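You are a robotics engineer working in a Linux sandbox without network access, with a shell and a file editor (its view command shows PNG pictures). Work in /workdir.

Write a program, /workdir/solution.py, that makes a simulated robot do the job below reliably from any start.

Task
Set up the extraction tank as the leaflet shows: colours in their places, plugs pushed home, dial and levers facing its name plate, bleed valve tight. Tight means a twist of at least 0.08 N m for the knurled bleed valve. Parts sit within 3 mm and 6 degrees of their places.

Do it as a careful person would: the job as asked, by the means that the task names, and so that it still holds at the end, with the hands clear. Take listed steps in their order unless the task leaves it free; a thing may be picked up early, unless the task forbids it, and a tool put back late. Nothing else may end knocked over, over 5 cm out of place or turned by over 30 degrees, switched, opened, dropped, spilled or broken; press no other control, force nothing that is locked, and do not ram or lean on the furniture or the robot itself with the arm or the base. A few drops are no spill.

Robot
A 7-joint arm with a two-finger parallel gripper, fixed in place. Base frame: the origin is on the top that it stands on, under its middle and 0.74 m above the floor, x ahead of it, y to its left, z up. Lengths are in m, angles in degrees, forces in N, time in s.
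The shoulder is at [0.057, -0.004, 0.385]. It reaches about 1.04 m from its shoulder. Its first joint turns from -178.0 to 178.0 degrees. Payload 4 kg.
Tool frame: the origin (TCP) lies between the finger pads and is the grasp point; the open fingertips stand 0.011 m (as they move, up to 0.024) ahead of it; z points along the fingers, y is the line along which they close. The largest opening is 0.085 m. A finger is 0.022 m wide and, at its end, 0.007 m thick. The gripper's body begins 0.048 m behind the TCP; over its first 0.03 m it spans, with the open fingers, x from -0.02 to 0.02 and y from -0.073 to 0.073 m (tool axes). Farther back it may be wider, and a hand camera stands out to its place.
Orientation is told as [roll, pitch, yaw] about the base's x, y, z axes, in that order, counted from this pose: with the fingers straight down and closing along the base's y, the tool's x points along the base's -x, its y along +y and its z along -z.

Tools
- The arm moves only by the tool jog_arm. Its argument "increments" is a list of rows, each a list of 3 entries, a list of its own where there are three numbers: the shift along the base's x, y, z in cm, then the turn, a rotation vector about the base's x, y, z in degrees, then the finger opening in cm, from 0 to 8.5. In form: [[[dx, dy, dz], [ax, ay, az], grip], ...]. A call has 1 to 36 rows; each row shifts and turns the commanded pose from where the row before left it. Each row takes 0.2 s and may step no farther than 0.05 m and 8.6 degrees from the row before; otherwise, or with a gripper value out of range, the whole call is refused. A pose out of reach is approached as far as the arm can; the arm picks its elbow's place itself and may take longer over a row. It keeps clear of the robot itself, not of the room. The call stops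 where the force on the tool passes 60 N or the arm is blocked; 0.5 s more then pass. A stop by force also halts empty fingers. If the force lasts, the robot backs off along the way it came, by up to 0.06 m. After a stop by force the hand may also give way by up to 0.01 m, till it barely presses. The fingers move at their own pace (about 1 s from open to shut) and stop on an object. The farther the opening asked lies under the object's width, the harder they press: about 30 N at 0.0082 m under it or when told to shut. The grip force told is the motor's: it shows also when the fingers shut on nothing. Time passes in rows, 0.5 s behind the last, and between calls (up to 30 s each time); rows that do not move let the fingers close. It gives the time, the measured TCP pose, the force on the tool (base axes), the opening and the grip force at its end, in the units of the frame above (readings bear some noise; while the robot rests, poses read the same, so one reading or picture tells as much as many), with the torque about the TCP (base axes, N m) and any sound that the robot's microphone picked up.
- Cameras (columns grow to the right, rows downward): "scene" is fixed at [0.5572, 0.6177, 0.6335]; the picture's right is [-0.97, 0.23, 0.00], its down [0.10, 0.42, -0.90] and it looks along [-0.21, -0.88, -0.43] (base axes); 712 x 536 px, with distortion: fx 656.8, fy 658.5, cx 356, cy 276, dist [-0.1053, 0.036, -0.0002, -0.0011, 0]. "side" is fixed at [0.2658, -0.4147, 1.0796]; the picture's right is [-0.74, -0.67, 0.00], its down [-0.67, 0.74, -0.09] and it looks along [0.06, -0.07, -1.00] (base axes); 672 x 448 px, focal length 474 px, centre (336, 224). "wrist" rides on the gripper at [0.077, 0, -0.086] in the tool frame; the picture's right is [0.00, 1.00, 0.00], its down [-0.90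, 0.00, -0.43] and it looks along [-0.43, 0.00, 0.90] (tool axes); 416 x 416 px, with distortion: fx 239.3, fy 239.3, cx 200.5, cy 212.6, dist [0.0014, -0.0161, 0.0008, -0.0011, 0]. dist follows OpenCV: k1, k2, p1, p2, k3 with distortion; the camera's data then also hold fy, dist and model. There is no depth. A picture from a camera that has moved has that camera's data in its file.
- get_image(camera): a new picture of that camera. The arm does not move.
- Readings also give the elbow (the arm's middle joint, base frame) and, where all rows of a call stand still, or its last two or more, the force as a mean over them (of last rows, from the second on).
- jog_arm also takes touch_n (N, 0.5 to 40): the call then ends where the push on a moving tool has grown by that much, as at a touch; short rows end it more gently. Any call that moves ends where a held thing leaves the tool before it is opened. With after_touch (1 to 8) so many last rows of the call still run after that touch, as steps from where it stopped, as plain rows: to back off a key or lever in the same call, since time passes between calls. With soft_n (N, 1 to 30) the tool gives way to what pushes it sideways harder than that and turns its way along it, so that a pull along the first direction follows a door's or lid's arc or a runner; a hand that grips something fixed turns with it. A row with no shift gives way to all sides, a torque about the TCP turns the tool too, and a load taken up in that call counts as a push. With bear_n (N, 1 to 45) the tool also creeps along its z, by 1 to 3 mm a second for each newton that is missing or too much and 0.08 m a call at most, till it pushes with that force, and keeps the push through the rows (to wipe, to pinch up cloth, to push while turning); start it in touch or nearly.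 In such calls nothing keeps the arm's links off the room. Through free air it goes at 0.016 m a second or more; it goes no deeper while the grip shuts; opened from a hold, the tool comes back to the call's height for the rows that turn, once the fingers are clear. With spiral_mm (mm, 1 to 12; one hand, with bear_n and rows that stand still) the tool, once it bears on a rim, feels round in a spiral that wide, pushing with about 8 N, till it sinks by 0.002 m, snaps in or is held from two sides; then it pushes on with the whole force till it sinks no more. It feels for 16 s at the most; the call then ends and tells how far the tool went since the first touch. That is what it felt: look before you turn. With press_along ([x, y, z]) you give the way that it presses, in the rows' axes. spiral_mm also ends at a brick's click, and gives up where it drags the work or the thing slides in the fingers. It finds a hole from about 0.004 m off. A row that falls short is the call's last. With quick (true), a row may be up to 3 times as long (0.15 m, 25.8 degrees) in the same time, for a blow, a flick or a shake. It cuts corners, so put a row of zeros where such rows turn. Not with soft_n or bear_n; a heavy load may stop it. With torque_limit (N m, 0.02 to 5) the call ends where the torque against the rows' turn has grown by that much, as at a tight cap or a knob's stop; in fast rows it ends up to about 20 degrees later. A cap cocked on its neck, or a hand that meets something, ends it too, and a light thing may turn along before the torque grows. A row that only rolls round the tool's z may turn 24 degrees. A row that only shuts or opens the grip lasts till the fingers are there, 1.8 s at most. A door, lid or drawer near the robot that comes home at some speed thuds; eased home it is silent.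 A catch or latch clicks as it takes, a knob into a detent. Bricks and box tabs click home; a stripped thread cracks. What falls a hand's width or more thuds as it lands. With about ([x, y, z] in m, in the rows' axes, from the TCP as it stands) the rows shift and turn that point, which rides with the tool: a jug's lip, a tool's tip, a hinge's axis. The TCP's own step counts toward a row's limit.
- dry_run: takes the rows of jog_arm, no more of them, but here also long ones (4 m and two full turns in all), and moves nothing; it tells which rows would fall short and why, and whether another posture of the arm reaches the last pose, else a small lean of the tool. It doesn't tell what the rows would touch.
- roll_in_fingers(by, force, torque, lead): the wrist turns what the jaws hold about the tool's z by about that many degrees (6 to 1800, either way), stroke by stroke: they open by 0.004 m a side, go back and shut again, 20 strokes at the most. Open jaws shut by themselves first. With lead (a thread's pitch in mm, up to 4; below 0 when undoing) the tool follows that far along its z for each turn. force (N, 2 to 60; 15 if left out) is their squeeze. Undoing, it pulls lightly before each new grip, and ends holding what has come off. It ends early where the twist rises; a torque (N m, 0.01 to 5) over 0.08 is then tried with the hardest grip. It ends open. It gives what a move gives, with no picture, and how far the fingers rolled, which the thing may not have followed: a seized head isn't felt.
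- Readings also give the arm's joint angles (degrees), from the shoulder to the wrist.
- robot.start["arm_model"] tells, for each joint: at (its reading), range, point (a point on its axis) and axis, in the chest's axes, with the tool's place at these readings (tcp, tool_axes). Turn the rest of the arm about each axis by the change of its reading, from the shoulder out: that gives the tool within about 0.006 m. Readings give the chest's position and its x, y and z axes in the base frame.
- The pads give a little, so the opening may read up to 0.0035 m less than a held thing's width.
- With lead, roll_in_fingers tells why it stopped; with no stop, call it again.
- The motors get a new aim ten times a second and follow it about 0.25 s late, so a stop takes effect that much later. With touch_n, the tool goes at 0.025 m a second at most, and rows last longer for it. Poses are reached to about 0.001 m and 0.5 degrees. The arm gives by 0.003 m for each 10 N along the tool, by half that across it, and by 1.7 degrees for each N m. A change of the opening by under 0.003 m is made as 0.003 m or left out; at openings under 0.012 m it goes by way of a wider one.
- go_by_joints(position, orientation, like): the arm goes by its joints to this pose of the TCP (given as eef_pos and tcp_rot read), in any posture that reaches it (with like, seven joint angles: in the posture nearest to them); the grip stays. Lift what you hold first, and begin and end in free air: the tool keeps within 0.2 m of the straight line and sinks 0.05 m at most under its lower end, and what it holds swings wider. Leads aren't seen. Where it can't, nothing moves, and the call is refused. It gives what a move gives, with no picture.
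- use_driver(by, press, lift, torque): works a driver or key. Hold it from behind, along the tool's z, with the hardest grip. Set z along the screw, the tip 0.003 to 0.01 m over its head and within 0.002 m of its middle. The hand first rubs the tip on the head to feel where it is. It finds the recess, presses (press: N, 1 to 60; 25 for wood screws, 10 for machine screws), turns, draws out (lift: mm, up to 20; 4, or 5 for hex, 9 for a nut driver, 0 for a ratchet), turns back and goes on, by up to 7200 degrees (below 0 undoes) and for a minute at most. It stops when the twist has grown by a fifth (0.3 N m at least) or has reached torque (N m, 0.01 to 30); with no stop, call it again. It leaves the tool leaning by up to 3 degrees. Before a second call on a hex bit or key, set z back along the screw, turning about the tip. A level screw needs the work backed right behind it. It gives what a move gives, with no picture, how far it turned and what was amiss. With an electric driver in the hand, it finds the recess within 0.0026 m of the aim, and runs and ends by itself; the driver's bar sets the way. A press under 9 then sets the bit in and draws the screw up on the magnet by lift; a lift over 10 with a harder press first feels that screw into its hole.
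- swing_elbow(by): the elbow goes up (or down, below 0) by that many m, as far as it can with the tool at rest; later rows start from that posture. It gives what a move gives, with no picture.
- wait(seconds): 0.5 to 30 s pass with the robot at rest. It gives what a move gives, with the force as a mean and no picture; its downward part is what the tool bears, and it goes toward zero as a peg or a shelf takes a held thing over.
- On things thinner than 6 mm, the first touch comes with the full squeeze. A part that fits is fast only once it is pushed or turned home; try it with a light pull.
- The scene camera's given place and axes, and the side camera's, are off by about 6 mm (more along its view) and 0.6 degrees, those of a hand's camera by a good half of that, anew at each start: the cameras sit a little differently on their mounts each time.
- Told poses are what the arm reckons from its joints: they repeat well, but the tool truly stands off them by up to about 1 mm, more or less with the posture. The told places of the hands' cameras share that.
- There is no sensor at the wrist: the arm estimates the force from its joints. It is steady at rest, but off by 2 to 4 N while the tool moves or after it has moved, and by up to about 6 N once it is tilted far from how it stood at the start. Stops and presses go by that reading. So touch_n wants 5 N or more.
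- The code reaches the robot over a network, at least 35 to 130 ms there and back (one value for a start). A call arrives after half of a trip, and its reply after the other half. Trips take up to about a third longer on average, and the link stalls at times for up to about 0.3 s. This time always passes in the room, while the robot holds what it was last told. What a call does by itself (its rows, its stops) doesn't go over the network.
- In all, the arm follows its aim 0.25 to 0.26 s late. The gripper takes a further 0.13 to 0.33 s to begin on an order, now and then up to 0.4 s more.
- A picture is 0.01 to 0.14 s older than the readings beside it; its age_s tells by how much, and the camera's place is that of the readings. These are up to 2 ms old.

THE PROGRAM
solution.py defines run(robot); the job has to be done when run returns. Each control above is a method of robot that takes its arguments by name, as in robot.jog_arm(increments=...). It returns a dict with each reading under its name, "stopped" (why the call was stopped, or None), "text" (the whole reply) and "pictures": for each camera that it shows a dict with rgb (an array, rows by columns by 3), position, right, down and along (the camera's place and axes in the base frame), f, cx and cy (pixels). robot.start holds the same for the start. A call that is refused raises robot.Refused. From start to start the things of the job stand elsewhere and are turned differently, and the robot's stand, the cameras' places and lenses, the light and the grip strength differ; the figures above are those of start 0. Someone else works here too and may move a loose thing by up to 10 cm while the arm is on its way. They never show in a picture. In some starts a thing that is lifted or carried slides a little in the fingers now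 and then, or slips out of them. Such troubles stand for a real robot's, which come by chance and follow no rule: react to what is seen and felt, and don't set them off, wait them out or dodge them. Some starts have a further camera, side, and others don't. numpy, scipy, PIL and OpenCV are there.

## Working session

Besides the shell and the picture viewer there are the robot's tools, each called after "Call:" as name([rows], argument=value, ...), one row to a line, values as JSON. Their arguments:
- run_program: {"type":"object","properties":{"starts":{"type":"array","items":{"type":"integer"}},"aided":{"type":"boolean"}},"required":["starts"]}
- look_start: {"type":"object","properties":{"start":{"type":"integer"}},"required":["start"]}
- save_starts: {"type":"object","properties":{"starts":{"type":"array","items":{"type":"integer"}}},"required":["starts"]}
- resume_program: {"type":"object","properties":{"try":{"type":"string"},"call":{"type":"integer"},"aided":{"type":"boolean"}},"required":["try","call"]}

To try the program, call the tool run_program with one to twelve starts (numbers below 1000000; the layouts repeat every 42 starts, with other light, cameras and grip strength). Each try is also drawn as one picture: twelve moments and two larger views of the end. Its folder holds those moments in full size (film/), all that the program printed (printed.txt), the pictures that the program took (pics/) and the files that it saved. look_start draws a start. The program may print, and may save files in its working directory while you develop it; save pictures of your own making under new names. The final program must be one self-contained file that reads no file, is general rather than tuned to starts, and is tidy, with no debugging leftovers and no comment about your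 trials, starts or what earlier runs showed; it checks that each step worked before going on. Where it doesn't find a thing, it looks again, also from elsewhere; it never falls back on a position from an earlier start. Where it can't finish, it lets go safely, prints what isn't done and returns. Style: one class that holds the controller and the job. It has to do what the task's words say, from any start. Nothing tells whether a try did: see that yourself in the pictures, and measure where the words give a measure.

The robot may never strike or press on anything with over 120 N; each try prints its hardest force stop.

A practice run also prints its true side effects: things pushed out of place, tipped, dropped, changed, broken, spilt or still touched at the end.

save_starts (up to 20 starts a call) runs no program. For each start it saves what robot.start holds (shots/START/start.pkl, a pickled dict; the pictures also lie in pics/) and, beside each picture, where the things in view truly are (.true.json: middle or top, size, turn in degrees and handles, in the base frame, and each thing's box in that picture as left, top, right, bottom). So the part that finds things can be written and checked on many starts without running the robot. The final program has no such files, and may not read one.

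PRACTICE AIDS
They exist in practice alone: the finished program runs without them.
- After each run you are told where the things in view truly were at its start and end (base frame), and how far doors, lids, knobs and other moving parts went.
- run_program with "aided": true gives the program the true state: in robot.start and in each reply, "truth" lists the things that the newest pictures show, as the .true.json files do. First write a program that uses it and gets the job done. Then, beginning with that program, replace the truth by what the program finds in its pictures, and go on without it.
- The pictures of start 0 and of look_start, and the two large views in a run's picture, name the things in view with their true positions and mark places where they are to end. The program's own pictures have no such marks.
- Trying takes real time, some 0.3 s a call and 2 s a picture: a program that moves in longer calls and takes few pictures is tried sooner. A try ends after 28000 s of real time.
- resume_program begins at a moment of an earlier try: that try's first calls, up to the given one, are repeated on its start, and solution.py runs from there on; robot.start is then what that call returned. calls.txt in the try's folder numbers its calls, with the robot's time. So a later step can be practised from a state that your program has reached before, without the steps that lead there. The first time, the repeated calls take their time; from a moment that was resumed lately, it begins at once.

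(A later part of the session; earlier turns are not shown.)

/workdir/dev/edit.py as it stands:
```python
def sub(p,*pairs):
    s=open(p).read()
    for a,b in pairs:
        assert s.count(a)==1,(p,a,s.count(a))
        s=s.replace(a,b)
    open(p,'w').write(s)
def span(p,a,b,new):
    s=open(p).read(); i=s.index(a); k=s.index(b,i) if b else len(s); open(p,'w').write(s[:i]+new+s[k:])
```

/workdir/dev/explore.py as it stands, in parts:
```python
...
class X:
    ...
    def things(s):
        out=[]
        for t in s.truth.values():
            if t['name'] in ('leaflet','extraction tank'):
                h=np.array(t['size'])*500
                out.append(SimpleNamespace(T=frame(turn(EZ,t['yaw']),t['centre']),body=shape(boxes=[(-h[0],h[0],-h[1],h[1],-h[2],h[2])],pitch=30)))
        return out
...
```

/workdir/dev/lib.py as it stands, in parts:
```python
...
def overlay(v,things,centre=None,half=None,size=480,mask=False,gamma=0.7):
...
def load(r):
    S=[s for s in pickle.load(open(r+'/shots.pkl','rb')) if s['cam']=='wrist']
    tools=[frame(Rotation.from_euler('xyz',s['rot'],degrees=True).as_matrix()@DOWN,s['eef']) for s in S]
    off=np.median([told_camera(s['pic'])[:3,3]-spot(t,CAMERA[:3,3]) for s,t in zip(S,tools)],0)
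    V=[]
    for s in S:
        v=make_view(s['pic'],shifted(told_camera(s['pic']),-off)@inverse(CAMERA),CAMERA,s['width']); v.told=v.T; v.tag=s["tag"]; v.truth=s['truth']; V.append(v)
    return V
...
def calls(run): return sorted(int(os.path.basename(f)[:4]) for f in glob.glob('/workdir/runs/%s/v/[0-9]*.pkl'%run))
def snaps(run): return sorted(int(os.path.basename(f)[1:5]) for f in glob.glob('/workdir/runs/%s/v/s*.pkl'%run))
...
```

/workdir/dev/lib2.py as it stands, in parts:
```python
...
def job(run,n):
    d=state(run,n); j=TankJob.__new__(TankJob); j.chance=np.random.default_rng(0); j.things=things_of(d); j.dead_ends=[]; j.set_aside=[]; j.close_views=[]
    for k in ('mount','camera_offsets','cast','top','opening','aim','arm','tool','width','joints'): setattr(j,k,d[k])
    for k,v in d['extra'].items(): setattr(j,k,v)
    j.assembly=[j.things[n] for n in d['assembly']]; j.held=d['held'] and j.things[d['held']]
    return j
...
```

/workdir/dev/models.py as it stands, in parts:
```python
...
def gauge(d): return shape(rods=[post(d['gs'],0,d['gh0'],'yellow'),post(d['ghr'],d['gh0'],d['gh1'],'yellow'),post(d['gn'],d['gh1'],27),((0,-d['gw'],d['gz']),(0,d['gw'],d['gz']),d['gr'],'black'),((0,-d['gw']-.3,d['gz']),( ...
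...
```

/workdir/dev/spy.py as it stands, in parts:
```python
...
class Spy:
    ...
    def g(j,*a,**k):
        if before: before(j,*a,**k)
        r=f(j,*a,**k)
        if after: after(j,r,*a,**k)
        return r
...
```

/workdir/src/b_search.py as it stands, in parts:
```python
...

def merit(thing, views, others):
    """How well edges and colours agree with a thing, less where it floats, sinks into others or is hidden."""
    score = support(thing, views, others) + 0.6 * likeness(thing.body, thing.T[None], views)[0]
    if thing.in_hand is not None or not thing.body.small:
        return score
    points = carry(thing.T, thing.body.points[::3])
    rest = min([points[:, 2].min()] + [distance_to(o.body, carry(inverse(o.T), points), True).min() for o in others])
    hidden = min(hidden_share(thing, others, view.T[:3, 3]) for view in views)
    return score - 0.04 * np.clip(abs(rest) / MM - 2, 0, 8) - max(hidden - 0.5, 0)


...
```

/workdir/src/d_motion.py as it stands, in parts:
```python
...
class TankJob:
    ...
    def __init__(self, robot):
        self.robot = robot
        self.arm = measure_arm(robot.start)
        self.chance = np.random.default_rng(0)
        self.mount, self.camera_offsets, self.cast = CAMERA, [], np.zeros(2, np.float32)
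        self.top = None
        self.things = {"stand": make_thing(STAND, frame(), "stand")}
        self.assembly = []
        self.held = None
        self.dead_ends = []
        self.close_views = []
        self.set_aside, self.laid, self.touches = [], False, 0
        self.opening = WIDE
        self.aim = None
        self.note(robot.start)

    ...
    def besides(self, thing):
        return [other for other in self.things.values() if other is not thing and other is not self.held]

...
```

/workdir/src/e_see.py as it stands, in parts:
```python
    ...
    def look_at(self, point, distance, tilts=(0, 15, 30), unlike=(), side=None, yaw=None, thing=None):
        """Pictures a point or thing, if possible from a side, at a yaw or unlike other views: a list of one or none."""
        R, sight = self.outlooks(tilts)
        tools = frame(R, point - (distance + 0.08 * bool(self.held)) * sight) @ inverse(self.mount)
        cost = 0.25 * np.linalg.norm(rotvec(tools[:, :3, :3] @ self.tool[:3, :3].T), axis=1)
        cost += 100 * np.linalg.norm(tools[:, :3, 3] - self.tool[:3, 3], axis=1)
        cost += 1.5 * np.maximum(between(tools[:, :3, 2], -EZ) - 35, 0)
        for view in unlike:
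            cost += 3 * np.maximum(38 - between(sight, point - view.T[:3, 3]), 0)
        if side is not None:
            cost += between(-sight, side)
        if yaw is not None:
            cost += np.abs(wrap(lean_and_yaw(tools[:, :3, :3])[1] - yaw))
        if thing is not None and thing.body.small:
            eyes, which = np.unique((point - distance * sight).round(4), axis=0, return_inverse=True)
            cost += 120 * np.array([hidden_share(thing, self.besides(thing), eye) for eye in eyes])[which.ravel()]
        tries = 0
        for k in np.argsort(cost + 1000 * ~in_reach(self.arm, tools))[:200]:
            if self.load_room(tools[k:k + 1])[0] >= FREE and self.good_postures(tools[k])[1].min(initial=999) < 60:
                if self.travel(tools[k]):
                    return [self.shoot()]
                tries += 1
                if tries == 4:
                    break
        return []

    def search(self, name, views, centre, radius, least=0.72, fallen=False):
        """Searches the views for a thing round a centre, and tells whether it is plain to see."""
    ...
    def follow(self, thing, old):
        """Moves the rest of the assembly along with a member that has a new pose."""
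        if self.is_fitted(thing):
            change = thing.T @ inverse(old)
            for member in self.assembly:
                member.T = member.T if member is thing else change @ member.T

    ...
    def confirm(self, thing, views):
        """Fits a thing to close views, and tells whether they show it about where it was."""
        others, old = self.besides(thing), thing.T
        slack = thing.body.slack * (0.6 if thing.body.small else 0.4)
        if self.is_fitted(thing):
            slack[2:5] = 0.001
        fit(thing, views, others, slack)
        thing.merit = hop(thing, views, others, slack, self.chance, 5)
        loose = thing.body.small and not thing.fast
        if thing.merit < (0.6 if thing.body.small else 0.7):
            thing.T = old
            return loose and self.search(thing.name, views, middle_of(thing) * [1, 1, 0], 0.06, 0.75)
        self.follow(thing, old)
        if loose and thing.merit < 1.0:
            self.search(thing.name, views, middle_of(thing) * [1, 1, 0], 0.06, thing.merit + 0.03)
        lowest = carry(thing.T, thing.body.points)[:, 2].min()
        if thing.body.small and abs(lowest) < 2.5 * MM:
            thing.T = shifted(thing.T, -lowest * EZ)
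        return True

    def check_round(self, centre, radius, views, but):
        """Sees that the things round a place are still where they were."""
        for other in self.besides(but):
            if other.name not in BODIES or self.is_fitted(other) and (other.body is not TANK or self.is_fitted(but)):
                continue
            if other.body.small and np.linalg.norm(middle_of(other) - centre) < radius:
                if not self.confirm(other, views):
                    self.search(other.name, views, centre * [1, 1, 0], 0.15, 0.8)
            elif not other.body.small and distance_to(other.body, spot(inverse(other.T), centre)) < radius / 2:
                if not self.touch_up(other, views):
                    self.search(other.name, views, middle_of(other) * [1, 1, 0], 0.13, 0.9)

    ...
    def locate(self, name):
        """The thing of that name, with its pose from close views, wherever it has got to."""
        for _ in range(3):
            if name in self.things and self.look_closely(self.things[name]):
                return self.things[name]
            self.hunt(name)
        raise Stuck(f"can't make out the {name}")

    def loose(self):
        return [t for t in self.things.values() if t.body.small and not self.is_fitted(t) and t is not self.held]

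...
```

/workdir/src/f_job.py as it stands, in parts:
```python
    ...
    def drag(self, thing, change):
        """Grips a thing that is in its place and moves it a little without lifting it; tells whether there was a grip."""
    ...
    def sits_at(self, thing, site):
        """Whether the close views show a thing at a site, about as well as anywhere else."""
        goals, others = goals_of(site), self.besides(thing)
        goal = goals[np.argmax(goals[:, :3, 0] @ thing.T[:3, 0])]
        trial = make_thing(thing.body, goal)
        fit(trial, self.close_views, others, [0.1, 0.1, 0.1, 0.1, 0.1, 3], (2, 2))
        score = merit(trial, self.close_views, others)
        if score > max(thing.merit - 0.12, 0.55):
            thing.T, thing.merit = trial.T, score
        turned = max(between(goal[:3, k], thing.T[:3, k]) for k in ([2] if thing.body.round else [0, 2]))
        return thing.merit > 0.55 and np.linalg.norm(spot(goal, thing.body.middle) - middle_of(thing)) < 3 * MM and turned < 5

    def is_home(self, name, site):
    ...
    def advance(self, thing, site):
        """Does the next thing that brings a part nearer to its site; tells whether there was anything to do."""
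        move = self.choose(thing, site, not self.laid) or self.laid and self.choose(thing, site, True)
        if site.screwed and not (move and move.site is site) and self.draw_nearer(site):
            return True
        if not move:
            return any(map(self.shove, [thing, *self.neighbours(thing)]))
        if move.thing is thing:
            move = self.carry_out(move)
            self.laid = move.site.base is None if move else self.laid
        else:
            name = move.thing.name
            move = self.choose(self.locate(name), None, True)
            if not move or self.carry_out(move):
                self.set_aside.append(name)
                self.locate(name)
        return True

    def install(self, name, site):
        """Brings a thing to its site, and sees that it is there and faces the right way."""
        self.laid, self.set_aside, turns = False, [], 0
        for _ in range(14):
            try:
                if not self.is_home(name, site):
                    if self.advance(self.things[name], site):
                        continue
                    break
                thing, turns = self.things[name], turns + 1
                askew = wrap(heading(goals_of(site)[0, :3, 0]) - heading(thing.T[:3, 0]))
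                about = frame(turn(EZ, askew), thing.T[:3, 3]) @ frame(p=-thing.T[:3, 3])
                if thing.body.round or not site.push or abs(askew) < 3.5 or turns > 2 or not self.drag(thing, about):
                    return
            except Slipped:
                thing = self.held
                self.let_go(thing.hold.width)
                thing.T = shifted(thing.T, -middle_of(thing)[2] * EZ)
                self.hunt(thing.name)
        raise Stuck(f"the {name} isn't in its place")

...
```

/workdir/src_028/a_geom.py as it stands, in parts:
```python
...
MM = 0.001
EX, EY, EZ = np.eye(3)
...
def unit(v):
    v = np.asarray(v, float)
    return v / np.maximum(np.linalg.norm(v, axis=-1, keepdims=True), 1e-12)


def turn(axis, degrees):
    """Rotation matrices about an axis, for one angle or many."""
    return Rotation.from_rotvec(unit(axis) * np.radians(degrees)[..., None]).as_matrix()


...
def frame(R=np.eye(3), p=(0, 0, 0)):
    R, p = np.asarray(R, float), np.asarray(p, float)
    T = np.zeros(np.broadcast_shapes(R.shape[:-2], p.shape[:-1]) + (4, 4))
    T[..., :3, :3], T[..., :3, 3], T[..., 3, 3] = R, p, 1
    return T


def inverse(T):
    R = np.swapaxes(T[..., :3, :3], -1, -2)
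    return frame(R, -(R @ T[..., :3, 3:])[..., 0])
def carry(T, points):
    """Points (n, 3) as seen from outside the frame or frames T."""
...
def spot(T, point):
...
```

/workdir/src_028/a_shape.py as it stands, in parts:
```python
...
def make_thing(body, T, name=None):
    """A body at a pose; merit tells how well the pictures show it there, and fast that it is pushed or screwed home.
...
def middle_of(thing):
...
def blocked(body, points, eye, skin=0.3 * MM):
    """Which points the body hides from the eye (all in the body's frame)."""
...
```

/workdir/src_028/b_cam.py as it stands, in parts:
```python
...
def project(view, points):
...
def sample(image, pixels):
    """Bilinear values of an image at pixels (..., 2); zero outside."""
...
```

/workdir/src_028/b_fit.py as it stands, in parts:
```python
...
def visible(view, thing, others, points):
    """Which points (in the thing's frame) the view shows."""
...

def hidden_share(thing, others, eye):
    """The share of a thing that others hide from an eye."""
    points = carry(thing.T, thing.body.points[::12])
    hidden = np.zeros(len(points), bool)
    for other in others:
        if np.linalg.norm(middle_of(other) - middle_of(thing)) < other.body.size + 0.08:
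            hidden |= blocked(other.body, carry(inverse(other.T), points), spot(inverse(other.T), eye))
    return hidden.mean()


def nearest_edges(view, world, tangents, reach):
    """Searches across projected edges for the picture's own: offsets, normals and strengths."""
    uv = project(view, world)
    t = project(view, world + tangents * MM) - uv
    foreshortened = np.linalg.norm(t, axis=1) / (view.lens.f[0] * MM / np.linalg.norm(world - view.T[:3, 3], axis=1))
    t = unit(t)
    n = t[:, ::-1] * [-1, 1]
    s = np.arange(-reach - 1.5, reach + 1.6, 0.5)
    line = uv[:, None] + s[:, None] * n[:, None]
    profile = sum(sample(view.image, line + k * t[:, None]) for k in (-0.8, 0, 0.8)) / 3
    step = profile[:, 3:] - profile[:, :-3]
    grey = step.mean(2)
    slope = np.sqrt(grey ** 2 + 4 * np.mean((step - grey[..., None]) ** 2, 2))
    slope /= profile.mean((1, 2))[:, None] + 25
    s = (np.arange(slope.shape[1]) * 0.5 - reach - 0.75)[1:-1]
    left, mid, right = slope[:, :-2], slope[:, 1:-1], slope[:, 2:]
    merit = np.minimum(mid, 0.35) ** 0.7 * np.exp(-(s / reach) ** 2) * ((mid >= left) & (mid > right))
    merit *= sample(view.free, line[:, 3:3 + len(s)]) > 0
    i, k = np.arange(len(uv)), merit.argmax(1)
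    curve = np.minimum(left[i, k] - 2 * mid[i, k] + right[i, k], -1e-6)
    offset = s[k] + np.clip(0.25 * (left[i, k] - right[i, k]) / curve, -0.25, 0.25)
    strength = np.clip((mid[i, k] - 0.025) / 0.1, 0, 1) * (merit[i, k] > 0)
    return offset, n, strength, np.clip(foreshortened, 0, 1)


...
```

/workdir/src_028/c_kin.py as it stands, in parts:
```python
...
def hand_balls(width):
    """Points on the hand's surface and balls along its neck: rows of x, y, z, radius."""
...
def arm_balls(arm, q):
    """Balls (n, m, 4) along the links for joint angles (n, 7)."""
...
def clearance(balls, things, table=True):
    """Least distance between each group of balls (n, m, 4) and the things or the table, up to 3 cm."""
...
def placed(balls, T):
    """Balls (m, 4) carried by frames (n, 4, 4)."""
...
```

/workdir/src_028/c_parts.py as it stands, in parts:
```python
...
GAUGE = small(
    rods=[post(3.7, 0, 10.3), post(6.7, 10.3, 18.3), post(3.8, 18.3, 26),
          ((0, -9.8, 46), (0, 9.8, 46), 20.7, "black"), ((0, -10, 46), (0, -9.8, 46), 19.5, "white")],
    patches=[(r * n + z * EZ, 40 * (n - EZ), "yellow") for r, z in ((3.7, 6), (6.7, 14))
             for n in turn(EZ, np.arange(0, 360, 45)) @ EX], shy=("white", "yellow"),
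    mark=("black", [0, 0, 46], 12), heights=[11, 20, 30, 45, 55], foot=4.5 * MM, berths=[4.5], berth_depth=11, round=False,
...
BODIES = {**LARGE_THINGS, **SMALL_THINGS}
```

```bash
cd /workdir && cat >> src/b_search.py <<'E'


def dial_side(gauge, views, others):
    """How much more the gauge's -y side than its +y side shows the dial's needle and print."""
    strokes = np.array([(4, 9, 4, 21), (17, 2, 43, 26), (35, 10, 35, 21), (40, 10, 40, 21), (11, 20, 11, 29),
                        (16, 23, 16, 29), (22, 22, 22, 29), (26, 22, 26, 29)])
    pattern = cv2.polylines(np.ones((33, 45), np.float32), list(strokes.reshape(-1, 2, 2)), False, 0, 2)
    across_dial, up_dial = np.meshgrid(np.arange(-11.5, 13.6, 0.5), np.arange(51.5, 32.4, -0.5))
    evidence = 0
    for view in views:
        facing = -unit(spot(inverse(gauge.T), view.T[:3, 3]) - 0.046 * EZ)[1]
        side = np.sign(facing)
        points = np.stack([side * across_dial, np.full_like(up_dial, -10.4 * side), up_dial], -1) * MM
        if abs(facing) > 0.3 and visible(view, gauge, others, points.reshape(-1, 3)).mean() > 0.9:
            shade = np.log(sample(view.image[..., 1], project(view, carry(gauge.T, points.reshape(-1, 3)))) + 8)
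            details = [cv2.GaussianBlur(a, (0, 0), 1.5) - cv2.GaussianBlur(a, (0, 0), 5)
                       for a in (shade.reshape(up_dial.shape), pattern)]
            evidence += side * (cv2.matchTemplate(*details, cv2.TM_CCOEFF_NORMED).max() - 0.42)
    return evidence
E
cat > dev/t43.py <<'E'
exec(open('/workdir/dev/lib2.py').read())
D=pickle.load(open('/tmp/gauges.pkl','rb')); R=[]
for run,n,q,T,flip,d in D:
    v=SimpleNamespace(**d); v.image=v.image.astype(np.float32); g=make_thing(GAUGE,T)
    others=[make_thing(BODIES[nm],t) for nm,t in v.others if nm in BODIES]
    e=dial_side(g,[v],others); eye=spot(inverse(g.T),v.T[:3,3])-0.046*EZ; f=-unit(eye)[1]
    if e: R.append((run,q,f,np.linalg.norm(eye),e*np.sign(f)+0.42))
F=np.array([r[2:] for r in R])
for s in(1,-1):
  for lo,hi in((0.3,0.5),(0.5,0.8),(0.8,1.1)):
    for far in (0,1):
      Y=F[(F[:,0]*s>lo)&(F[:,0]*s<hi)&((F[:,1]>0.23)==far)]
      if len(Y): print('dial' if s>0 else 'back',lo,'far'*far,len(Y),np.percentile(Y[:,2],[0,5,50,95,100]).round(2))
print([(r[0],r[1],round(r[2],2),round(r[4],2)) for r in R if (r[4]-0.42)*np.sign(r[2])<0.04])
E
OMP_NUM_THREADS=1 python dev/t43.py
```

```text
dial 0.3  67 [0.18 0.49 0.76 0.82 0.83]
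dial 0.3 far 3 [0.61 0.62 0.75 0.79 0.8 ]
dial 0.5  27 [0.7  0.78 0.82 0.85 0.85]
dial 0.5 far 11 [0.58 0.62 0.74 0.84 0.84]
dial 0.8  9 [0.77 0.78 0.81 0.85 0.85]
dial 0.8 far 6 [0.54 0.59 0.77 0.84 0.85]
back 0.3  23 [0.02 0.02 0.06 0.24 0.31]
back 0.3 far 15 [0.04 0.05 0.18 0.28 0.28]
back 0.5  27 [-0.02 -0.    0.09  0.23  0.24]
back 0.5 far 106 [-0.01  0.03  0.13  0.31  0.39]
back 0.8  172 [-0.14 -0.08  0.09  0.27  0.41]
back 0.8 far 36 [-0.06 -0.06  0.1   0.23  0.27]
[('028_start15', 233, np.float64(0.45), np.float64(0.35)), ('028_start9', 268, np.float64(0.41), np.float64(0.18)), ('029_start60', 11, np.float64(-0.58), np.float64(0.39)), ('029_start62', 264, np.float64(-0.88), np.float64(0.41)), ('029_start62', 264, np.float64(-0.86), np.float64(0.41)), ('030_start77', 342, np.float64(0.37), np.float64(0.44))]
```

```bash
cd /workdir && grep -H -A9 " DRAG" runs/0[23]*/log.txt | grep -E "DRAG|sits_at" | sed 's/runs\///; s/\/log.txt.//' | cut -c1-140 | head -20;  grep -H " DRAG" runs/*/log.txt | wc -l; grep -H -A40 " DRAG" runs/0[23]*/log.txt | grep -E "DRAG|sits_at" | sed 's/runs\///; s/\/log.txt.//' | cut -c1-140 | head -20
cat > /tmp/a.py <<'E'
exec(open('/workdir/dev/lib2.py').read())
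D={(d[0],d[2]):d for d in pickle.load(open('/tmp/gauges.pkl','rb'))}
ims=[]
for k in [('028_start15', 233), ('028_start9', 268), ('029_start60', 11), ('029_start62', 264), ('030_start77', 342)]:
    d=D[k]; v=SimpleNamespace(**d[5]); v.image=v.image.astype(np.float32)
    ims.append(overlay(v,[make_thing(GAUGE,d[3])],spot(d[3],[0,0,.046]),45,240))
cv2.imwrite('viz/a.png',np.hstack(ims))
E
python /tmp/a.py
```

```text
028_start9 DRAG stopcock 2 [0.  0.  5.2] [-0.  0.  0.]
1
028_start9 DRAG stopcock 2 [0.  0.  5.2] [-0.  0.  0.]
028_start9 sits_at stopcock 2 True 1.05 err [-0.1 -0.1  0.9] tilt 3/4 yaw -113.7/-114.0 yaw off -0.7
```

View /workdir/viz/a.png

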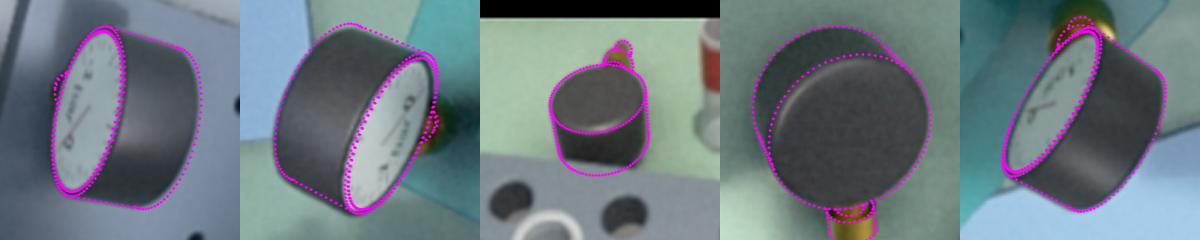

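```bash
cd /workdir && python - <<'E'
exec(open('dev/edit.py').read())
span('src/b_search.py','def dial_side(',None,'''def read_dial(gauge, views, others):
    """Turns a gauge's frame round if the dial's needle and print show on its +y side rather than its -y side."""
    strokes = np.array([(4, 9, 4, 21), (17, 2, 43, 26), (35, 10, 35, 21), (40, 10, 40, 21), (11, 20, 11, 29),
                        (16, 23, 16, 29), (22, 22, 22, 29), (26, 22, 26, 29)])
    pattern = cv2.polylines(np.ones((33, 45), np.float32), list(strokes.reshape(-1, 2, 2)), False, 0, 2)
    xs, zs = np.meshgrid(np.arange(-11.5, 13.6, 0.5), np.arange(51.5, 32.4, -0.5))
    evidence = 0
    for view in views:
        facing = -unit(spot(inverse(gauge.T), view.T[:3, 3]) - 0.046 * EZ)[1]
        points = np.c_[np.sign(facing) * np.c_[xs.flat, np.full(xs.size, -10.4)], zs.flat] * MM
        if abs(facing) > 0.3 and visible(view, gauge, others, points).mean() > 0.9:
            shade = np.log(sample(view.image[..., 1], project(view, carry(gauge.T, points))) + 8).reshape(xs.shape)
            details = [cv2.GaussianBlur(a, (0, 0), 1.5) - cv2.GaussianBlur(a, (0, 0), 5) for a in (shade, pattern)]
            evidence += facing * (cv2.matchTemplate(*details, cv2.TM_CCOEFF_NORMED).max() - 0.42)
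    if evidence < -0.06:
        gauge.T = gauge.T @ frame(turn(EZ, 180))
''')
sub('src/b_search.py',('''    hidden = min(hidden_share(thing, others, view.T[:3, 3]) for view in views)
    return score - 0.04 * np.clip(abs(rest) / MM - 2, 0, 8) - max(hidden - 0.5, 0)''','''    shown = [np.mean(~hidden(thing, others, view.T[:3, 3]) * sample(view.free, project(view, points[::4]))) for view in views]
    return (score - 0.04 * np.clip(abs(rest) / MM - 2, 0, 8) - max(0.5 - max(shown), 0)
            - 0.4 * max(min(len(views), 3) * 0.4 - sum(shown), 0))'''),
('less where it floats, sinks into others or is hidden','less where it floats, sinks into others or barely shows'))
span('src/b_fit.py','def hidden_share(','def nearest_edges','''def hidden(thing, others, eye):
    """Which of some points all over a thing the others hide from an eye."""
    points = carry(thing.T, thing.body.points[::12])
    behind = np.zeros(len(points), bool)
    for other in others:
        if np.linalg.norm(middle_of(other) - middle_of(thing)) < other.body.size + 0.08:
            behind |= blocked(other.body, carry(inverse(other.T), points), spot(inverse(other.T), eye))
    return behind


''')
sub('src/e_see.py',('[hidden_share(thing, self.besides(thing), eye) for eye in eyes]','[hidden(thing, self.besides(thing), eye).mean() for eye in eyes]'))
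span('src/e_see.py','''        loose = thing.body.small and not thing.fast
''','''        lowest = carry(thing.T''','''        there = thing.merit >= (0.6 if thing.body.small else 0.7)
        thing.T = thing.T if there else old
        self.follow(thing, old)
        if thing.body.small and not thing.fast and thing.merit < 1.0:
            there |= self.search(thing.name, views, middle_of(thing) * [1, 1, 0], 0.06, thing.merit + 0.03 if there else 0.75)
        if not there:
            return False
        if thing.body is GAUGE:
            read_dial(thing, views, others)
''')
sub('src/f_job.py',('''            thing.T, thing.merit = trial.T, score
''','''            thing.T, thing.merit = trial.T, score
            if thing.body is GAUGE:
                read_dial(thing, self.close_views, others)
'''),
('''        """Does the next thing that brings a part nearer to its site; tells whether there was anything to do."""
''','''        """Does the next thing that brings a part nearer to its site; tells whether there was anything to do."""
        strays = [other.name for other in self.loose() if other.merit < 0.55]
        if strays:
            return bool(self.locate(strays[0]))
'''),
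('''                about = frame(turn(EZ, askew), thing.T[:3, 3]) @ frame(p=-thing.T[:3, 3])
                if thing.body.round or not site.push or abs(askew) < 3.5 or turns > 2 or not self.drag(thing, about):
                    return
''','''                if thing.body.round or not site.push or abs(askew) < (3.5 if turns < 3 else 6):
                    return
                if not self.drag(thing, frame(turn(EZ, np.clip(askew, -65, 65)), thing.T[:3, 3]) @ frame(p=-thing.T[:3, 3])):
                    self.faults += [f"the {name} doesn't face the name plate"] * bool(abs(askew) > 6)
                    return
'''))
E
grep -n "merit" src/a_shape.py src/f_job.py; sed -n '/def confirm/,/return True/p' src/e_see.py
```

```text
src/a_shape.py:87:    """A body at a pose; merit tells how well the pictures show it there, and fast that it is pushed or screwed home.
src/a_shape.py:92:    return SimpleNamespace(body=body, T=T, name=name, merit=0, fast=False, in_hand=None, hold=None, imprint=None, hung=None)
src/f_job.py:115:        there = self.confirm(thing, self.close_views + [view]) and merit(thing, [view], self.besides(thing)) > 0.45
src/f_job.py:178:        if site.base and self.held.merit < LOST:
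src/f_job.py:222:                if gap(grip, self.held.in_hand)[0] > 1.5 * MM or self.held.merit < LOST:
src/f_job.py:273:            again = move.site.base and misses < 3 and self.touches < 1.5 * len(PECKS) and thing.merit >= LOST
src/f_job.py:307:        score = merit(trial, self.close_views, others)
src/f_job.py:308:        if score > max(thing.merit - 0.12, 0.55):
src/f_job.py:309:            thing.T, thing.merit = trial.T, score
src/f_job.py:313:        return thing.merit > 0.55 and np.linalg.norm(spot(goal, thing.body.middle) - middle_of(thing)) < 3 * MM and turned < 5
src/f_job.py:331:        strays = [other.name for other in self.loose() if other.merit < 0.55]
src/f_job.py:406:            if thing.fast and merit(thing, views, self.besides(thing)) < 0.3:
    def confirm(self, thing, views):
        """Fits a thing to close views, and tells whether they show it about where it was."""
        others, old = self.besides(thing), thing.T
        slack = thing.body.slack * (0.6 if thing.body.small else 0.4)
        if self.is_fitted(thing):
            slack[2:5] = 0.001
        fit(thing, views, others, slack)
        thing.merit = hop(thing, views, others, slack, self.chance, 5)
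        there = thing.merit >= (0.6 if thing.body.small else 0.7)
        thing.T = thing.T if there else old
        self.follow(thing, old)
        if thing.body.small and not thing.fast and thing.merit < 1.0:
            there |= self.search(thing.name, views, middle_of(thing) * [1, 1, 0], 0.06, thing.merit + 0.03 if there else 0.75)
        if not there:
            return False
        if thing.body is GAUGE:
            read_dial(thing, views, others)
        lowest = carry(thing.T, thing.body.points)[:, 2].min()
        if thing.body.small and abs(lowest) < 2.5 * MM:
            thing.T = shifted(thing.T, -lowest * EZ)
        return True
```

```bash
cd /workdir && cat runs/030_start76/printed.txt | tail -5; grep -n "leaflet" runs/030_start76/log.txt | head; awk '/jog_|go_b/{ if (match($0,/F \[[^]]*\]/)){s=substr($0,RSTART+3,RLENGTH-4); n=split(s,a," "); if ((a[1]^2+a[2]^2)>25) print substr($0,1,170)}}' runs/030_start76/log.txt | head -20; grep -c . runs/030_start76/log.txt; ls runs/030_start76
```

```text
The extraction tank is set up.
2:  search 7 leaflet 3 True 1.23 
5:  search 19 leaflet 3 True 1.20 
    289 730s jog_ [-0.2  0.  -5. ]  p [ 438.5 -200.1  152.5] F [-5.8  2.  18.1] M [11.  9. -1.] w19.8 g32 heard: snap
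    425 1082s jog_ [-0.2  0.  -5. ]  p [ 511.2 -194.1  125.2] F [-6.1  3.2 16.4] M [ -3. -19.   4.] w14.7 g31 heard: snap
776
calls.txt
film
film.png
log.txt
pics
printed.txt
solution.py
v
```

```bash
cd /workdir && python - <<'E'
exec(open('dev/edit.py').read())
sub('src/f_job.py',('''        if strays:
            return bool(self.locate(strays[0]))
''','''        for name in strays + [thing.name] * bool(strays):
            self.locate(name)
'''))
sub('src/b_search.py',('''    shown = [np.mean(~hidden(thing, others, view.T[:3, 3]) * sample(view.free, project(view, points[::4]))) for view in views]
    return (score - 0.04 * np.clip(abs(rest) / MM - 2, 0, 8) - max(0.5 - max(shown), 0)
            - 0.4 * max(min(len(views), 3) * 0.4 - sum(shown), 0))''','''    return score - 0.04 * np.clip(abs(rest) / MM - 2, 0, 8) - obscurity(thing, views, others)'''),
('''def merit(thing''','''def obscurity(thing, views, others):
    """How far the views fall short of showing enough of a thing to judge it by."""
    points = carry(thing.T, thing.body.points[::12])
    shown = [np.mean(~hidden(thing, others, view.T[:3, 3]) * sample(view.free, project(view, points))) for view in views]
    return max(0.5 - max(shown), 0) + 0.4 * max(0.4 * min(len(views), 3) - sum(shown), 0)


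def merit(thing'''))
sub('src/e_see.py',('''                if not self.confirm(other, views):
''','''                if obscurity(other, views, self.besides(other)) < 0.1 and not self.confirm(other, views):
'''))
sub('src/d_motion.py',('''        self.dead_ends = []
''','''        self.dead_ends, self.faults = [], []
'''))
E
ls runs/030_start76/film runs/030_start76/pics | head -30; cat > /tmp/a.py <<'E'
exec(open('/workdir/dev/lib2.py').read())
run='030_start76'; last=None
for n in calls(run):
    d=pickle.load(open('/workdir/runs/%s/v/%04d.pkl'%(run,n),'rb'))
    for q in d['truth'] or []:
        if 'leaflet' in q['name']:
            c=(tuple(np.round(q['centre'],3)),q['yaw'])
            if c!=last: print(n,c)
            last=c; ln=n
print(ln)
E
python /tmp/a.py
```

```text
runs/030_start76/film:
00_0s.png
01_86s.png
02_120s.png
03_196s.png
04_245s.png
05_381s.png
06_500s.png
07_704s.png
08_918s.png
09_1268s.png
10_1481s.png
11_1619s.png

runs/030_start76/pics:
000_scene.json
000_scene.png
000_side.json
000_side.png
000_wrist.json
000_wrist.png
003_wrist.json
003_wrist.png
006_wrist.json
006_wrist.png
008_wrist.json
008_wrist.png
011_wrist.json
011_wrist.png
013_wrist.json
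3 ((np.float64(0.364), np.float64(-0.406), np.float64(0.133)), 135.0)
588 ((np.float64(0.354), np.float64(-0.414), np.float64(0.133)), 135.0)
716
```

```bash
cd /workdir && cat > /tmp/a.py <<'E'
exec(open('/workdir/dev/lib2.py').read())
run='030_start76'; L=[]
for n in calls(run):
    d=pickle.load(open('/workdir/runs/%s/v/%04d.pkl'%(run,n),'rb'))
    if any('leaflet' in q['name'] for q in d['truth'] or []): L.append(n)
a=max(n for n in L if n<588); print(a)
j=job(run,snaps(run)[-1]); lf=j.things['leaflet']
for n in calls(run):
    if a<=n<=588:
        st=pickle.load(open('/workdir/runs/%s/v/%04d.pkl'%(run,n),'rb'))['state']
        print(n,st['joints'].round(0),'arm',clearance(arm_balls(j.arm,st['joints'][None]),[lf],False).round(3),'hand',clearance(placed(hand_balls(0.085),st['tool'][None]),[lf],False).round(3),st['held'])
E
python /tmp/a.py; grep -n "" runs/030_start76/log.txt | awk -F: '{print}' | sed -n '/ 57[0-9] /,/ 59[0-9] /p' | cut -c1-190 | head -30
```

```text
530
530 [ -39.   50.    0.   82.  -34.   59. -144.] arm [0.03] hand [0.03] None
533 [  -7.   46.    1.  127.  -79.   22. -122.] arm [0.03] hand [0.03] None
535 [  6.  51.  -3. 100.  -4.  45. 113.] arm [0.03] hand [0.03] None
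537 [  32.   44.   22.  141. -140.   24.  141.] arm [0.03] hand [0.03] None
542 [  31.   57.   24.  141. -144.   38.  145.] arm [0.03] hand [0.03] red cartridge
588 [ 7. 61.  1. 83. 53. 92. 30.] arm [0.03] hand [0.03] red cartridge
626:    570 1349s jog_ [ 80.9  30.1 -27.8]  p [549.8 -83.7 213.3] F [-2.7 -1.  -0.2] M [  3. -38.   9.] w17.9 g28 hardest press of base, trunk or arm so far: 53 N
627:    571 1350s jog_ [67.5 13.  -8. ]  p [617.4 -71.5 205.6] F [ 0.5 -1.   0.2] M [ 8. -4. 13.] w17.9 g28 hardest press of base, trunk or arm so far: 53 N
628:    572 1352s jog_ [64.8 12.5  2.6]  p [682.2 -59.6 208.3] F [-1.2 -0.1 -0.3] M [  4. -11.  14.] w17.9 g28 hardest press of base, trunk or arm so far: 53 N
629:    573 1353s jog_ [58.3 17.2 12.8]  p [740.3 -41.7 221.3] F [-0.1 -0.4  1.7] M [ 6.  3. 12.] w17.9 g28 hardest press of base, trunk or arm so far: 53 N
630:    574 1354s jog_ [47.8 25.8 19.6]  p [788.7 -16.4 240.2] F [-0.4 -1.1  0.8] M [24. 12. 19.] w17.9 g28 hardest press of base, trunk or arm so far: 53 N
631:    575 1356s jog_ [33.9 35.8 21.1]  p [822.4  19.3 261.5] F [-1.2 -0.4  0. ] M [ 22. -14.  26.] w17.9 g28 hardest press of base, trunk or arm so far: 53 N
632:    576 1357s jog_ [17.3 43.9 16.4]  p [839.9  63.3 278.4] F [-1.   0.8  0.2] M [  5. -13. -10.] w17.9 g28 hardest press of base, trunk or arm so far: 53 N
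633:    577 1358s jog_ [-0.3 46.9  6.2]  p [839.5 109.6 283.9] F [-1.4  0.4  0.5] M [18. -3. 23.] w17.9 g28 hardest press of base, trunk or arm so far: 53 N
634:    578 1360s jog_ [-17.1  42.6  -7.3]  p [822.2 152.5 277.3] F [-1.4 -1.8  0. ] M [32.  5. 24.] w17.9 g28 hardest press of base, trunk or arm so far: 53 N
635:    579 1361s jog_ [-31.4  30.1 -21. ]  p [790.8 181.9 256.4] F [ 0.5 -2.1 -0.7] M [47. 22. 41.] w17.9 g27 hardest press of base, trunk or arm so far: 53 N
636:    580 1364s jog_ [-41.8  10.3 -31.2]  p [749.1 192.9 225.3] F [ 0.  -1.5  0.6] M [21. 13. 24.] w17.9 g28 hardest press of base, trunk or arm so far: 53 N
637:    581 1365s jog_ [-47.8 -14.3 -34.7]  p [701.  177.2 190.3] F [-0.3 -2.   0.9] M [28. 17.  9.] w17.9 g28 hardest press of base, trunk or arm so far: 53 N
638:    582 1367s jog_ [-49.7 -39.9 -29.6]  p [651.8 138.1 160.8] F [ 0.5 -1.8 -0.4] M [23. 24. 21.] w17.9 g28 hardest press of base, trunk or arm so far: 53 N
639:    583 1369s jog_ [-48.7 -62.5 -15.6]  p [603.1  75.4 145.7] F [ 0.8 -2.4 -1.4] M [54. -4. 10.] w17.9 g28 hardest press of base, trunk or arm so far: 53 N
640:    584 1370s jog_ [-46.2 -78.    5.9]  p [557.4  -1.8 151.5] F [ 1.8 -1.4 -0.5] M [28. 12. 13.] w17.9 g28 hardest press of base, trunk or arm so far: 53 N
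641:    585 1372s jog_ [-43.9 -83.6  31.8]  p [513.2 -85.5 183.1] F [ 1.4 -2.  -1.1] M [16. 20.  7.] w17.9 g28 hardest press of base, trunk or arm so far: 53 N
642:    586 1374s jog_ [-42.7 -78.3  58.1]  p [ 470.7 -164.2  241.2] F [ 0.6 -2.7  0.1] M [23. -5. -9.] w17.9 g28 hardest press of base, trunk or arm so far: 53 N
643:  touch_up lid [0. 0.] sup 0.19 err [-0.7 -0.4  0. ] tilt 0/0 yaw 30.4/30.0
644: put False
645:SNAP 588 locate lid cpu 334
646:  confirm 592 lid 2 True 0.96 err [-0.5 -0.3  0. ] tilt 0/0 yaw 30.3/30.0
```

```bash
cd /workdir && grep -l "hardest press" runs/0[2-3]*/log.txt | while read f; do echo $f $(grep -o "hardest press.*N" $f | sort -u | tr '\n' ';' | sed 's/hardest press of base, trunk or arm so far://g'); done; sed -n '/ 542 /,/ 570 /p;/grip 542/,/ 570 /p' runs/030_start76/log.txt | cut -c1-230 | uniq | head -40; grep -E "^ *(54[3-9]|55[0-9]|56[0-9]) " runs/030_start76/calls.txt | cut -c1-250 | head -12
```

```text
runs/026_start13/log.txt hardest press of base, trunk or arm so far': '62 N', 'stops so far': '2, the hardest at 60 N; 62 N stops so far: 1, the hardest at 60 N stop 19: the force on the tool passed its limit at 60 N; 62 N stops so far: 2, the hardest at 60 N;
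runs/030_start76/log.txt 43 N; 53 N;
  grip 542 103 err [ 0.2 -0.4 -0. ] tilt 88/88 yaw -72.4/99.0
 take True
    543 1315s jog_ [ 0.  0. 12.]  p [394.3  98.2  41.6] F [-0.2 -2.7  0.9] M [20.  6. 10.] w17.9 g29 
    544 1316s jog_ [ 0.  0. 23.]  p [394.4  97.8  65.2] F [-0.3 -2.2 -0.2] M [40. -9. 16.] w17.9 g28 
    545 1319s jog_ [  0.   0. 141.]  p [394.1  98.1 206.2] F [-1.2 -0.5 -1.5] M [ 12. -24.  -7.] w17.9 g28 
REFUSED go_by_joints it found no way there; nothing moved
    547 1322s jog_ [ 36.7 -32.   -0.3]  p [437.7  65.4 243. ] F [-0.5  0.2  0.5] M [  3. -24.   7.] w17.9 g29 
    548 1323s jog_ [ 12.5 -22.7   4.3]  p [449.8  42.8 247.6] F [-2.2  0.1 -1.1] M [ 21. -36.  -5.] w17.9 g29 
    549 1324s jog_ [ -1.4 -14.8   2.4]  p [448.4  28.5 250.4] F [-0.7 -0.8  0.5] M [ 22. -10.  10.] w17.9 g28 
    550 1325s jog_ [-15.   -7.5  -0.7]  p [433.9  20.7 249.8] F [ 1.  -1.3 -1.2] M [28. -1. 37.] w17.9 g28 
REFUSED go_by_joints it found no way there; nothing moved
    551 1326s jog_ [ 32.4 -11.4   7.7]  p [466.3   9.3 257.3] F [ 1.2 -0.9 -0.6] M [ 0. -6. 24.] w17.9 g28 
    552 1327s jog_ [16.2 -6.4  7.9]  p [482.4   3.  265.4] F [-0.3 -0.9  1.2] M [24. 20. 31.] w17.9 g28 
    553 1328s jog_ [ 8.  -6.6  4.2]  p [490.5  -3.5 269.2] F [-0.8  0.8  0. ] M [-9. -9.  6.] w17.9 g29 
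    554 1329s jog_ [-0.3 -7.7 -0.2]  p [490.6 -11.7 269.2] F [-0.4 -0.7  1. ] M [17.  6.  4.] w17.9 g28 
    555 1330s jog_ [-8.6 -9.8 -4.9]  p [481.6 -21.7 264.6] F [-0.7 -0.8 -0.3] M [26. -5.  7.] w17.9 g28 
    556 1331s jog_ [-16.7 -13.   -9.3]  p [465.1 -34.4 255.4] F [0.1 0.4 0. ] M [ 24. -13.  -1.] w17.9 g28 
    557 1332s jog_ [-24.5 -17.2 -12.7]  p [440.1 -51.  242.7] F [ 0.6 -1.1  0.9] M [29. 20. 16.] w17.9 g28 
REFUSED go_by_joints it found no way there; nothing moved
    558 1333s jog_ [ 77.6 -20.1 -15.8]  p [517.7 -71.5 226.1] F [-2.4 -0.7  0. ] M [ 21. -39. -10.] w17.9 g29 
    559 1335s jog_ [55.6 -7.9  5.2]  p [573.4 -79.4 231.2] F [-0.9 -0.7  1. ] M [22. 12. 12.] w17.9 g28 
    560 1336s jog_ [43.2  4.7 11.3]  p [617.  -74.7 243.1] F [-1.1 -0.1  0.2] M [ 11. -21.  11.] w17.9 g29 
    561 1337s jog_ [27.9 16.9 11.8]  p [645.  -57.5 254.5] F [-1.3 -0.3  0.8] M [ 1. -6. -2.] w17.9 g28 
    562 1338s jog_ [10.6 24.6  6.8]  p [655.2 -32.4 261.9] F [-0.9 -1.4  2.2] M [32. 32. 18.] w17.9 g28 
    563 1339s jog_ [-7.1 24.7 -1.6]  p [648.1  -8.1 259.9] F [-0.2 -0.6  0. ] M [19. 12. 11.] w17.9 g28 
    564 1341s jog_ [-23.1  15.6 -10.1]  p [627.3   2.9 254.8] F [-0.9 -2.2 -0.1] M [36.  2. 15.] w17.9 g28 the upper arm leant on something, up to 43 N hardest press of base, trunk or arm so far: 43 N
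    565 1342s jog_ [-37.4   2.5 -19.9]  p [624.7   4.2 251.5] F [-1.3 -1.1  0.1] M [33. -2.  3.] w17.9 g28 out of reach, approached as far as the arm can: row 1 (row 1: joint 7 at its end (1 is at the shoulder); short by 0.011 m a
    566 1342s jog_ [-77.1 -22.5 -28.8]  p [620.9   5.5 247.6] F [-0.6 -2.1  0.8] M [22. -6. 15.] w17.9 g28 out of reach, approached as far as the arm can: row 1 (row 1: joint 7 at its end (1 is at the shoulder); short by 0.014 m a
    567 1343s jog_ [-117.7  -69.5  -25.6]  p [616.5   3.3 246.8] F [ 0.1 -1.7  0.2] M [31. 11.  3.] w17.9 g28 out of reach, approached as far as the arm can: row 1 (row 1: joint 7 at its end (1 is at the shoulder); short by 0.015 
    568 1346s jog_ [-156.4 -129.3   -5.6]  p [ 480.  -107.4  242.1] F [-0.8 -3.   0. ] M [ 31. -20.   4.] w17.9 g28 out of reach, approached as far as the arm can: row 10 (row 10: joint 6, 7 at its end (1 is at the shoulder); shor
    569 1347s jog_ [-19.9 -18.6  -0.9]  p [ 469.1 -115.   241.4] F [ 0.1 -2.2  0.1] M [50. -8.  2.] w17.9 g28 out of reach, approached as far as the arm can: row 2 (row 2: joint 6, 7 at its end (1 is at the shoulder); short by 0.0
REFUSED go_by_joints it found no way there; nothing moved
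    570 1349s jog_ [ 80.9  30.1 -27.8]  p [549.8 -83.7 213.3] F [-2.7 -1.  -0.2] M [  3. -38.   9.] w17.9 g28 hardest press of base, trunk or arm so far: 53 N
543 1315.4 s jog_arm
544 1316.5 s jog_arm
545 1318.8 s jog_arm
546 1320.8 s go_by_joints
547 1322.2 s jog_arm
548 1323.3 s jog_arm
549 1324.1 s jog_arm
550 1325.0 s jog_arm
551 1326.1 s jog_arm
552 1327.0 s jog_arm
553 1327.9 s jog_arm
554 1328.7 s jog_arm
```

```bash
cd /workdir && cat src/c_kin.py; grep -c REFUSED runs/030*/log.txt runs/029*/log.txt | tr '\n' ' ' | sed 's/runs\///g; s/\/log.txt//g'; grep -h REFUSED runs/030*/log.txt runs/029*/log.txt | sed -E 's/[-0-9.]+/N/g' | sort | uniq -c | cut -c1-260
```

```text
# ---------------------------------------------------------------- the arm

def measure_arm(start):
    """Shoulder position, link lengths and joint ranges from the robot's own model."""
    model = start["arm_model"]
    points, directions = np.array(model["point"]), np.array(model["axis"])
    along = lambda a, b, k: abs((np.asarray(a) - b) @ directions[k])
    shoulder = np.array([points[0, 0], points[0, 1], points[1, 2]])
    return SimpleNamespace(
        shoulder=np.array(start["chest position"]) + shoulder @ np.array(start["chest axes"]),
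        upper=along(points[3], points[1], 2), fore=along(points[5], points[3], 4),
        hand=along(model["tcp"], points[5], 6), range=np.array(model["range"]))


def forward(arm, q):
    """Elbow, wrist and tool pose for joint angles (n, 7)."""
    R = turn(EZ, q[:, 0]) @ turn(EY, q[:, 1])
    elbow = arm.shoulder + arm.upper * R[:, :, 2]
    R = R @ turn(-EZ, q[:, 2]) @ turn(EY, q[:, 3])
    wrist = elbow + arm.fore * R[:, :, 2]
    R = R @ turn(-EZ, q[:, 4]) @ turn(EY, q[:, 5]) @ turn(-EZ, q[:, 6] + 180)
    return elbow, wrist, frame(R, wrist + arm.hand * R[:, :, 2])


def stretch(arm, T):
    """Distance from shoulder to wrist at tool poses."""
    return np.linalg.norm(T[..., :3, 3] - arm.hand * T[..., :3, 2] - arm.shoulder, axis=-1)


def in_reach(arm, T):
    d = stretch(arm, T)
    return (d > 0.26) & (d < arm.upper + arm.fore - 0.008)


def pulled_in(arm, T):
    """The pose, drawn toward the shoulder if it is out of reach."""
    out = T[:3, 3] - arm.hand * T[:3, 2] - arm.shoulder
    return shifted(T, -unit(out) * max(np.linalg.norm(out) - (arm.upper + arm.fore - 0.012), 0))


def steered(arm, joints, place):
    """Joint angles, with the shoulder's and the elbow's changed so that the tool is at a place."""
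    steps = np.eye(7)[[0, 1, 3]]
    for _ in range(8):
        here, *moved = forward(arm, np.r_[[joints], joints + steps])[2][:, :3, 3]
        change = np.linalg.lstsq((moved - here).T, place - here, rcond=0.05)[0]
        joints = np.clip(joints + np.clip(change, -12, 12) @ steps, *(arm.range + [4, -4]).T)
    return joints


def straight_legs(arm, start, end, bulge, splits=3):
    """Stops between two postures, so set that the tool keeps within so much of the straight line between them."""
    path = forward(arm, np.linspace(start, end, 9))[2][:, :3, 3]
    line = np.linspace(path[0], path[-1], 9)
    if not splits or np.linalg.norm(path - line, axis=1).max() < bulge and path[:, 2].min() > line[:, 2].min() - 0.035:
        return [end]
    middle = steered(arm, (start + end) / 2, line[4])
    return [q for leg in ((start, middle), (middle, end)) for q in straight_legs(arm, *leg, bulge, splits - 1)]


def postures(arm, T, swings):
    """Joint angles (2 * len(swings), 7) that reach a pose with the elbow swung so far from the top."""
    wrist = T[:3, 3] - arm.hand * T[:3, 2]
    d = np.clip(np.linalg.norm(wrist - arm.shoulder), 0.15, arm.upper + arm.fore - 1e-4)
    u = unit(wrist - arm.shoulder)
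    side = unit(np.cross(EZ, u))
    a = np.radians(np.asarray(swings, float))[:, None]
    up = np.cos(a) * np.cross(u, side) + np.sin(a) * side
    foot = (arm.upper ** 2 - arm.fore ** 2 + d ** 2) / (2 * d)
    elbow = arm.shoulder + u * foot + up * np.sqrt(max(arm.upper ** 2 - foot ** 2, 0))
    hinge, upper, fore = np.cross(up, u), unit(elbow - arm.shoulder), unit(wrist - elbow)

    def ball(R, sign):
        """The three angles of a z-y-z joint."""
        first = np.degrees(np.arctan2(sign * R[:, 1, 2], sign * R[:, 0, 2]))
        both = np.degrees(np.arctan2(R[:, 1, 0] - R[:, 0, 1], R[:, 0, 0] + R[:, 1, 1]))
        return first, sign * np.degrees(np.arccos(np.clip(R[:, 2, 2], -1, 1))), wrap(both - first)

    q1, q2, q3 = ball(axes(upper, np.cross(hinge, upper)), np.where(upper[:, :2] @ u[:2] < 0, -1, 1))
    W = np.swapaxes(axes(fore, np.cross(hinge, fore)), 1, 2) @ T[:3, :3] @ turn(EZ, 180)
    found = []
    for sign in (1, -1):
        q5, q6, q7 = ball(W, sign)
        found.append(np.stack([q1, q2, -q3, between(upper, fore), -q5, q6, -q7], 1))
    return np.concatenate(found)


@lru_cache(None)
def hand_balls(width):
    """Points on the hand's surface and balls along its neck: rows of x, y, z, radius."""
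    balls = [[0, 0, z, 0.04] for z in np.arange(-0.12, -0.24, -0.02)]
    for k, block in enumerate(hand_blocks(width)):
        pitch = 0.006 if k < 4 else 0.012
        quads = block.reshape(2, 4, 3)[:, [0, 1, 3, 2]].reshape(2, 2, 2, 3)
        sizes = [np.linalg.norm(np.diff(quads, axis=a), axis=-1).max() for a in range(3)]
        weights = [np.linspace([1, 0], [0, 1], int(np.ceil(s / pitch)) + 1) for s in sizes]
        grid = np.einsum("ai,bj,ck,ijkd->abcd", *weights, quads)
        skin = np.ones(grid.shape[:3], bool)
        skin[1:-1, 1:-1, 1:-1] = False
        balls += [[*p, 0] for p in grid[skin]]
    return np.array(balls)


def body_balls(body):
    """Balls and points that stand for a carried body: rows of x, y, z, radius."""
    points = body.points[::max(1, len(body.points) // 150)]
    return np.c_[points, np.zeros(len(points))]


def arm_balls(arm, q):
    """Balls (n, m, 4) along the links for joint angles (n, 7)."""
    elbow, wrist, tool = forward(arm, q)
    links = [(arm.shoulder + 0 * elbow, elbow, 0.058), (elbow, wrist, 0.055),
             (wrist, spot(tool, [0, 0, -0.24]), 0.052)]
    return np.stack([np.c_[a + s * (b - a), np.full(len(q), r)]
                     for a, b, r in links for s in np.linspace(0.1, 1, 7)], 1)


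def own_room(arm, q, balls):
    """How near balls that ride with the tool come to the upper arm, for joint angles (n, 7)."""
    elbow, _, tool = forward(arm, q)
    points, axis = carry(tool, balls[:, :3]) - arm.shoulder, unit(elbow - arm.shoulder)[:, None]
    along = np.clip(np.sum(points * axis, -1, keepdims=True), -0.1, arm.upper)
    return np.min(np.linalg.norm(points - along * axis, axis=-1) - balls[:, 3], 1) - 0.065


def clearance(balls, things, table=True):
    """Least distance between each group of balls (n, m, 4) and the things or the table, up to 3 cm."""
    flat = balls.reshape(-1, 4)
    bottoms = flat[:, 2] - flat[:, 3]
    least = np.minimum(bottoms, 0.03) if table else np.full(len(flat), 0.03)
    for thing in things:
        corners = carry(thing.T, thing.body.corners)
        low, high = corners.min(0) - 0.03, corners.max(0) + 0.03
        near = np.flatnonzero(bottoms < high[2])
        for k in (0, 1):
            near = near[np.abs(flat[near, k] - (low[k] + high[k]) / 2) < (high[k] - low[k]) / 2 + flat[near, 3]]
        if len(near):
            d = distance_to(thing.body, carry(inverse(thing.T), flat[near, :3])) - flat[near, 3]
            least[near] = np.minimum(least[near], d)
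    return least.reshape(balls.shape[:-1]).min(-1)


def placed(balls, T):
    """Balls (m, 4) carried by frames (n, 4, 4)."""
    return np.concatenate([carry(T, balls[:, :3]), np.broadcast_to(balls[:, 3:], (len(T), len(balls), 1))], -1)

030_start42:0 030_start47:0 030_start71:1 030_start74:0 030_start75:0 030_start76:4 030_start77:2 030_start79:0 030_start80:0 030_start81:0 030_start82:4 030_start83:0 029_start60:0 029_start61:2 029_start62:1 029_start64:0 029_start65:0 029_start66:0 029_start67:0 029_start68:0 029_start70:0 029_start71:0 029_start72:2 029_start73:3      19 REFUSED go_by_joints it found no way there; nothing moved
```

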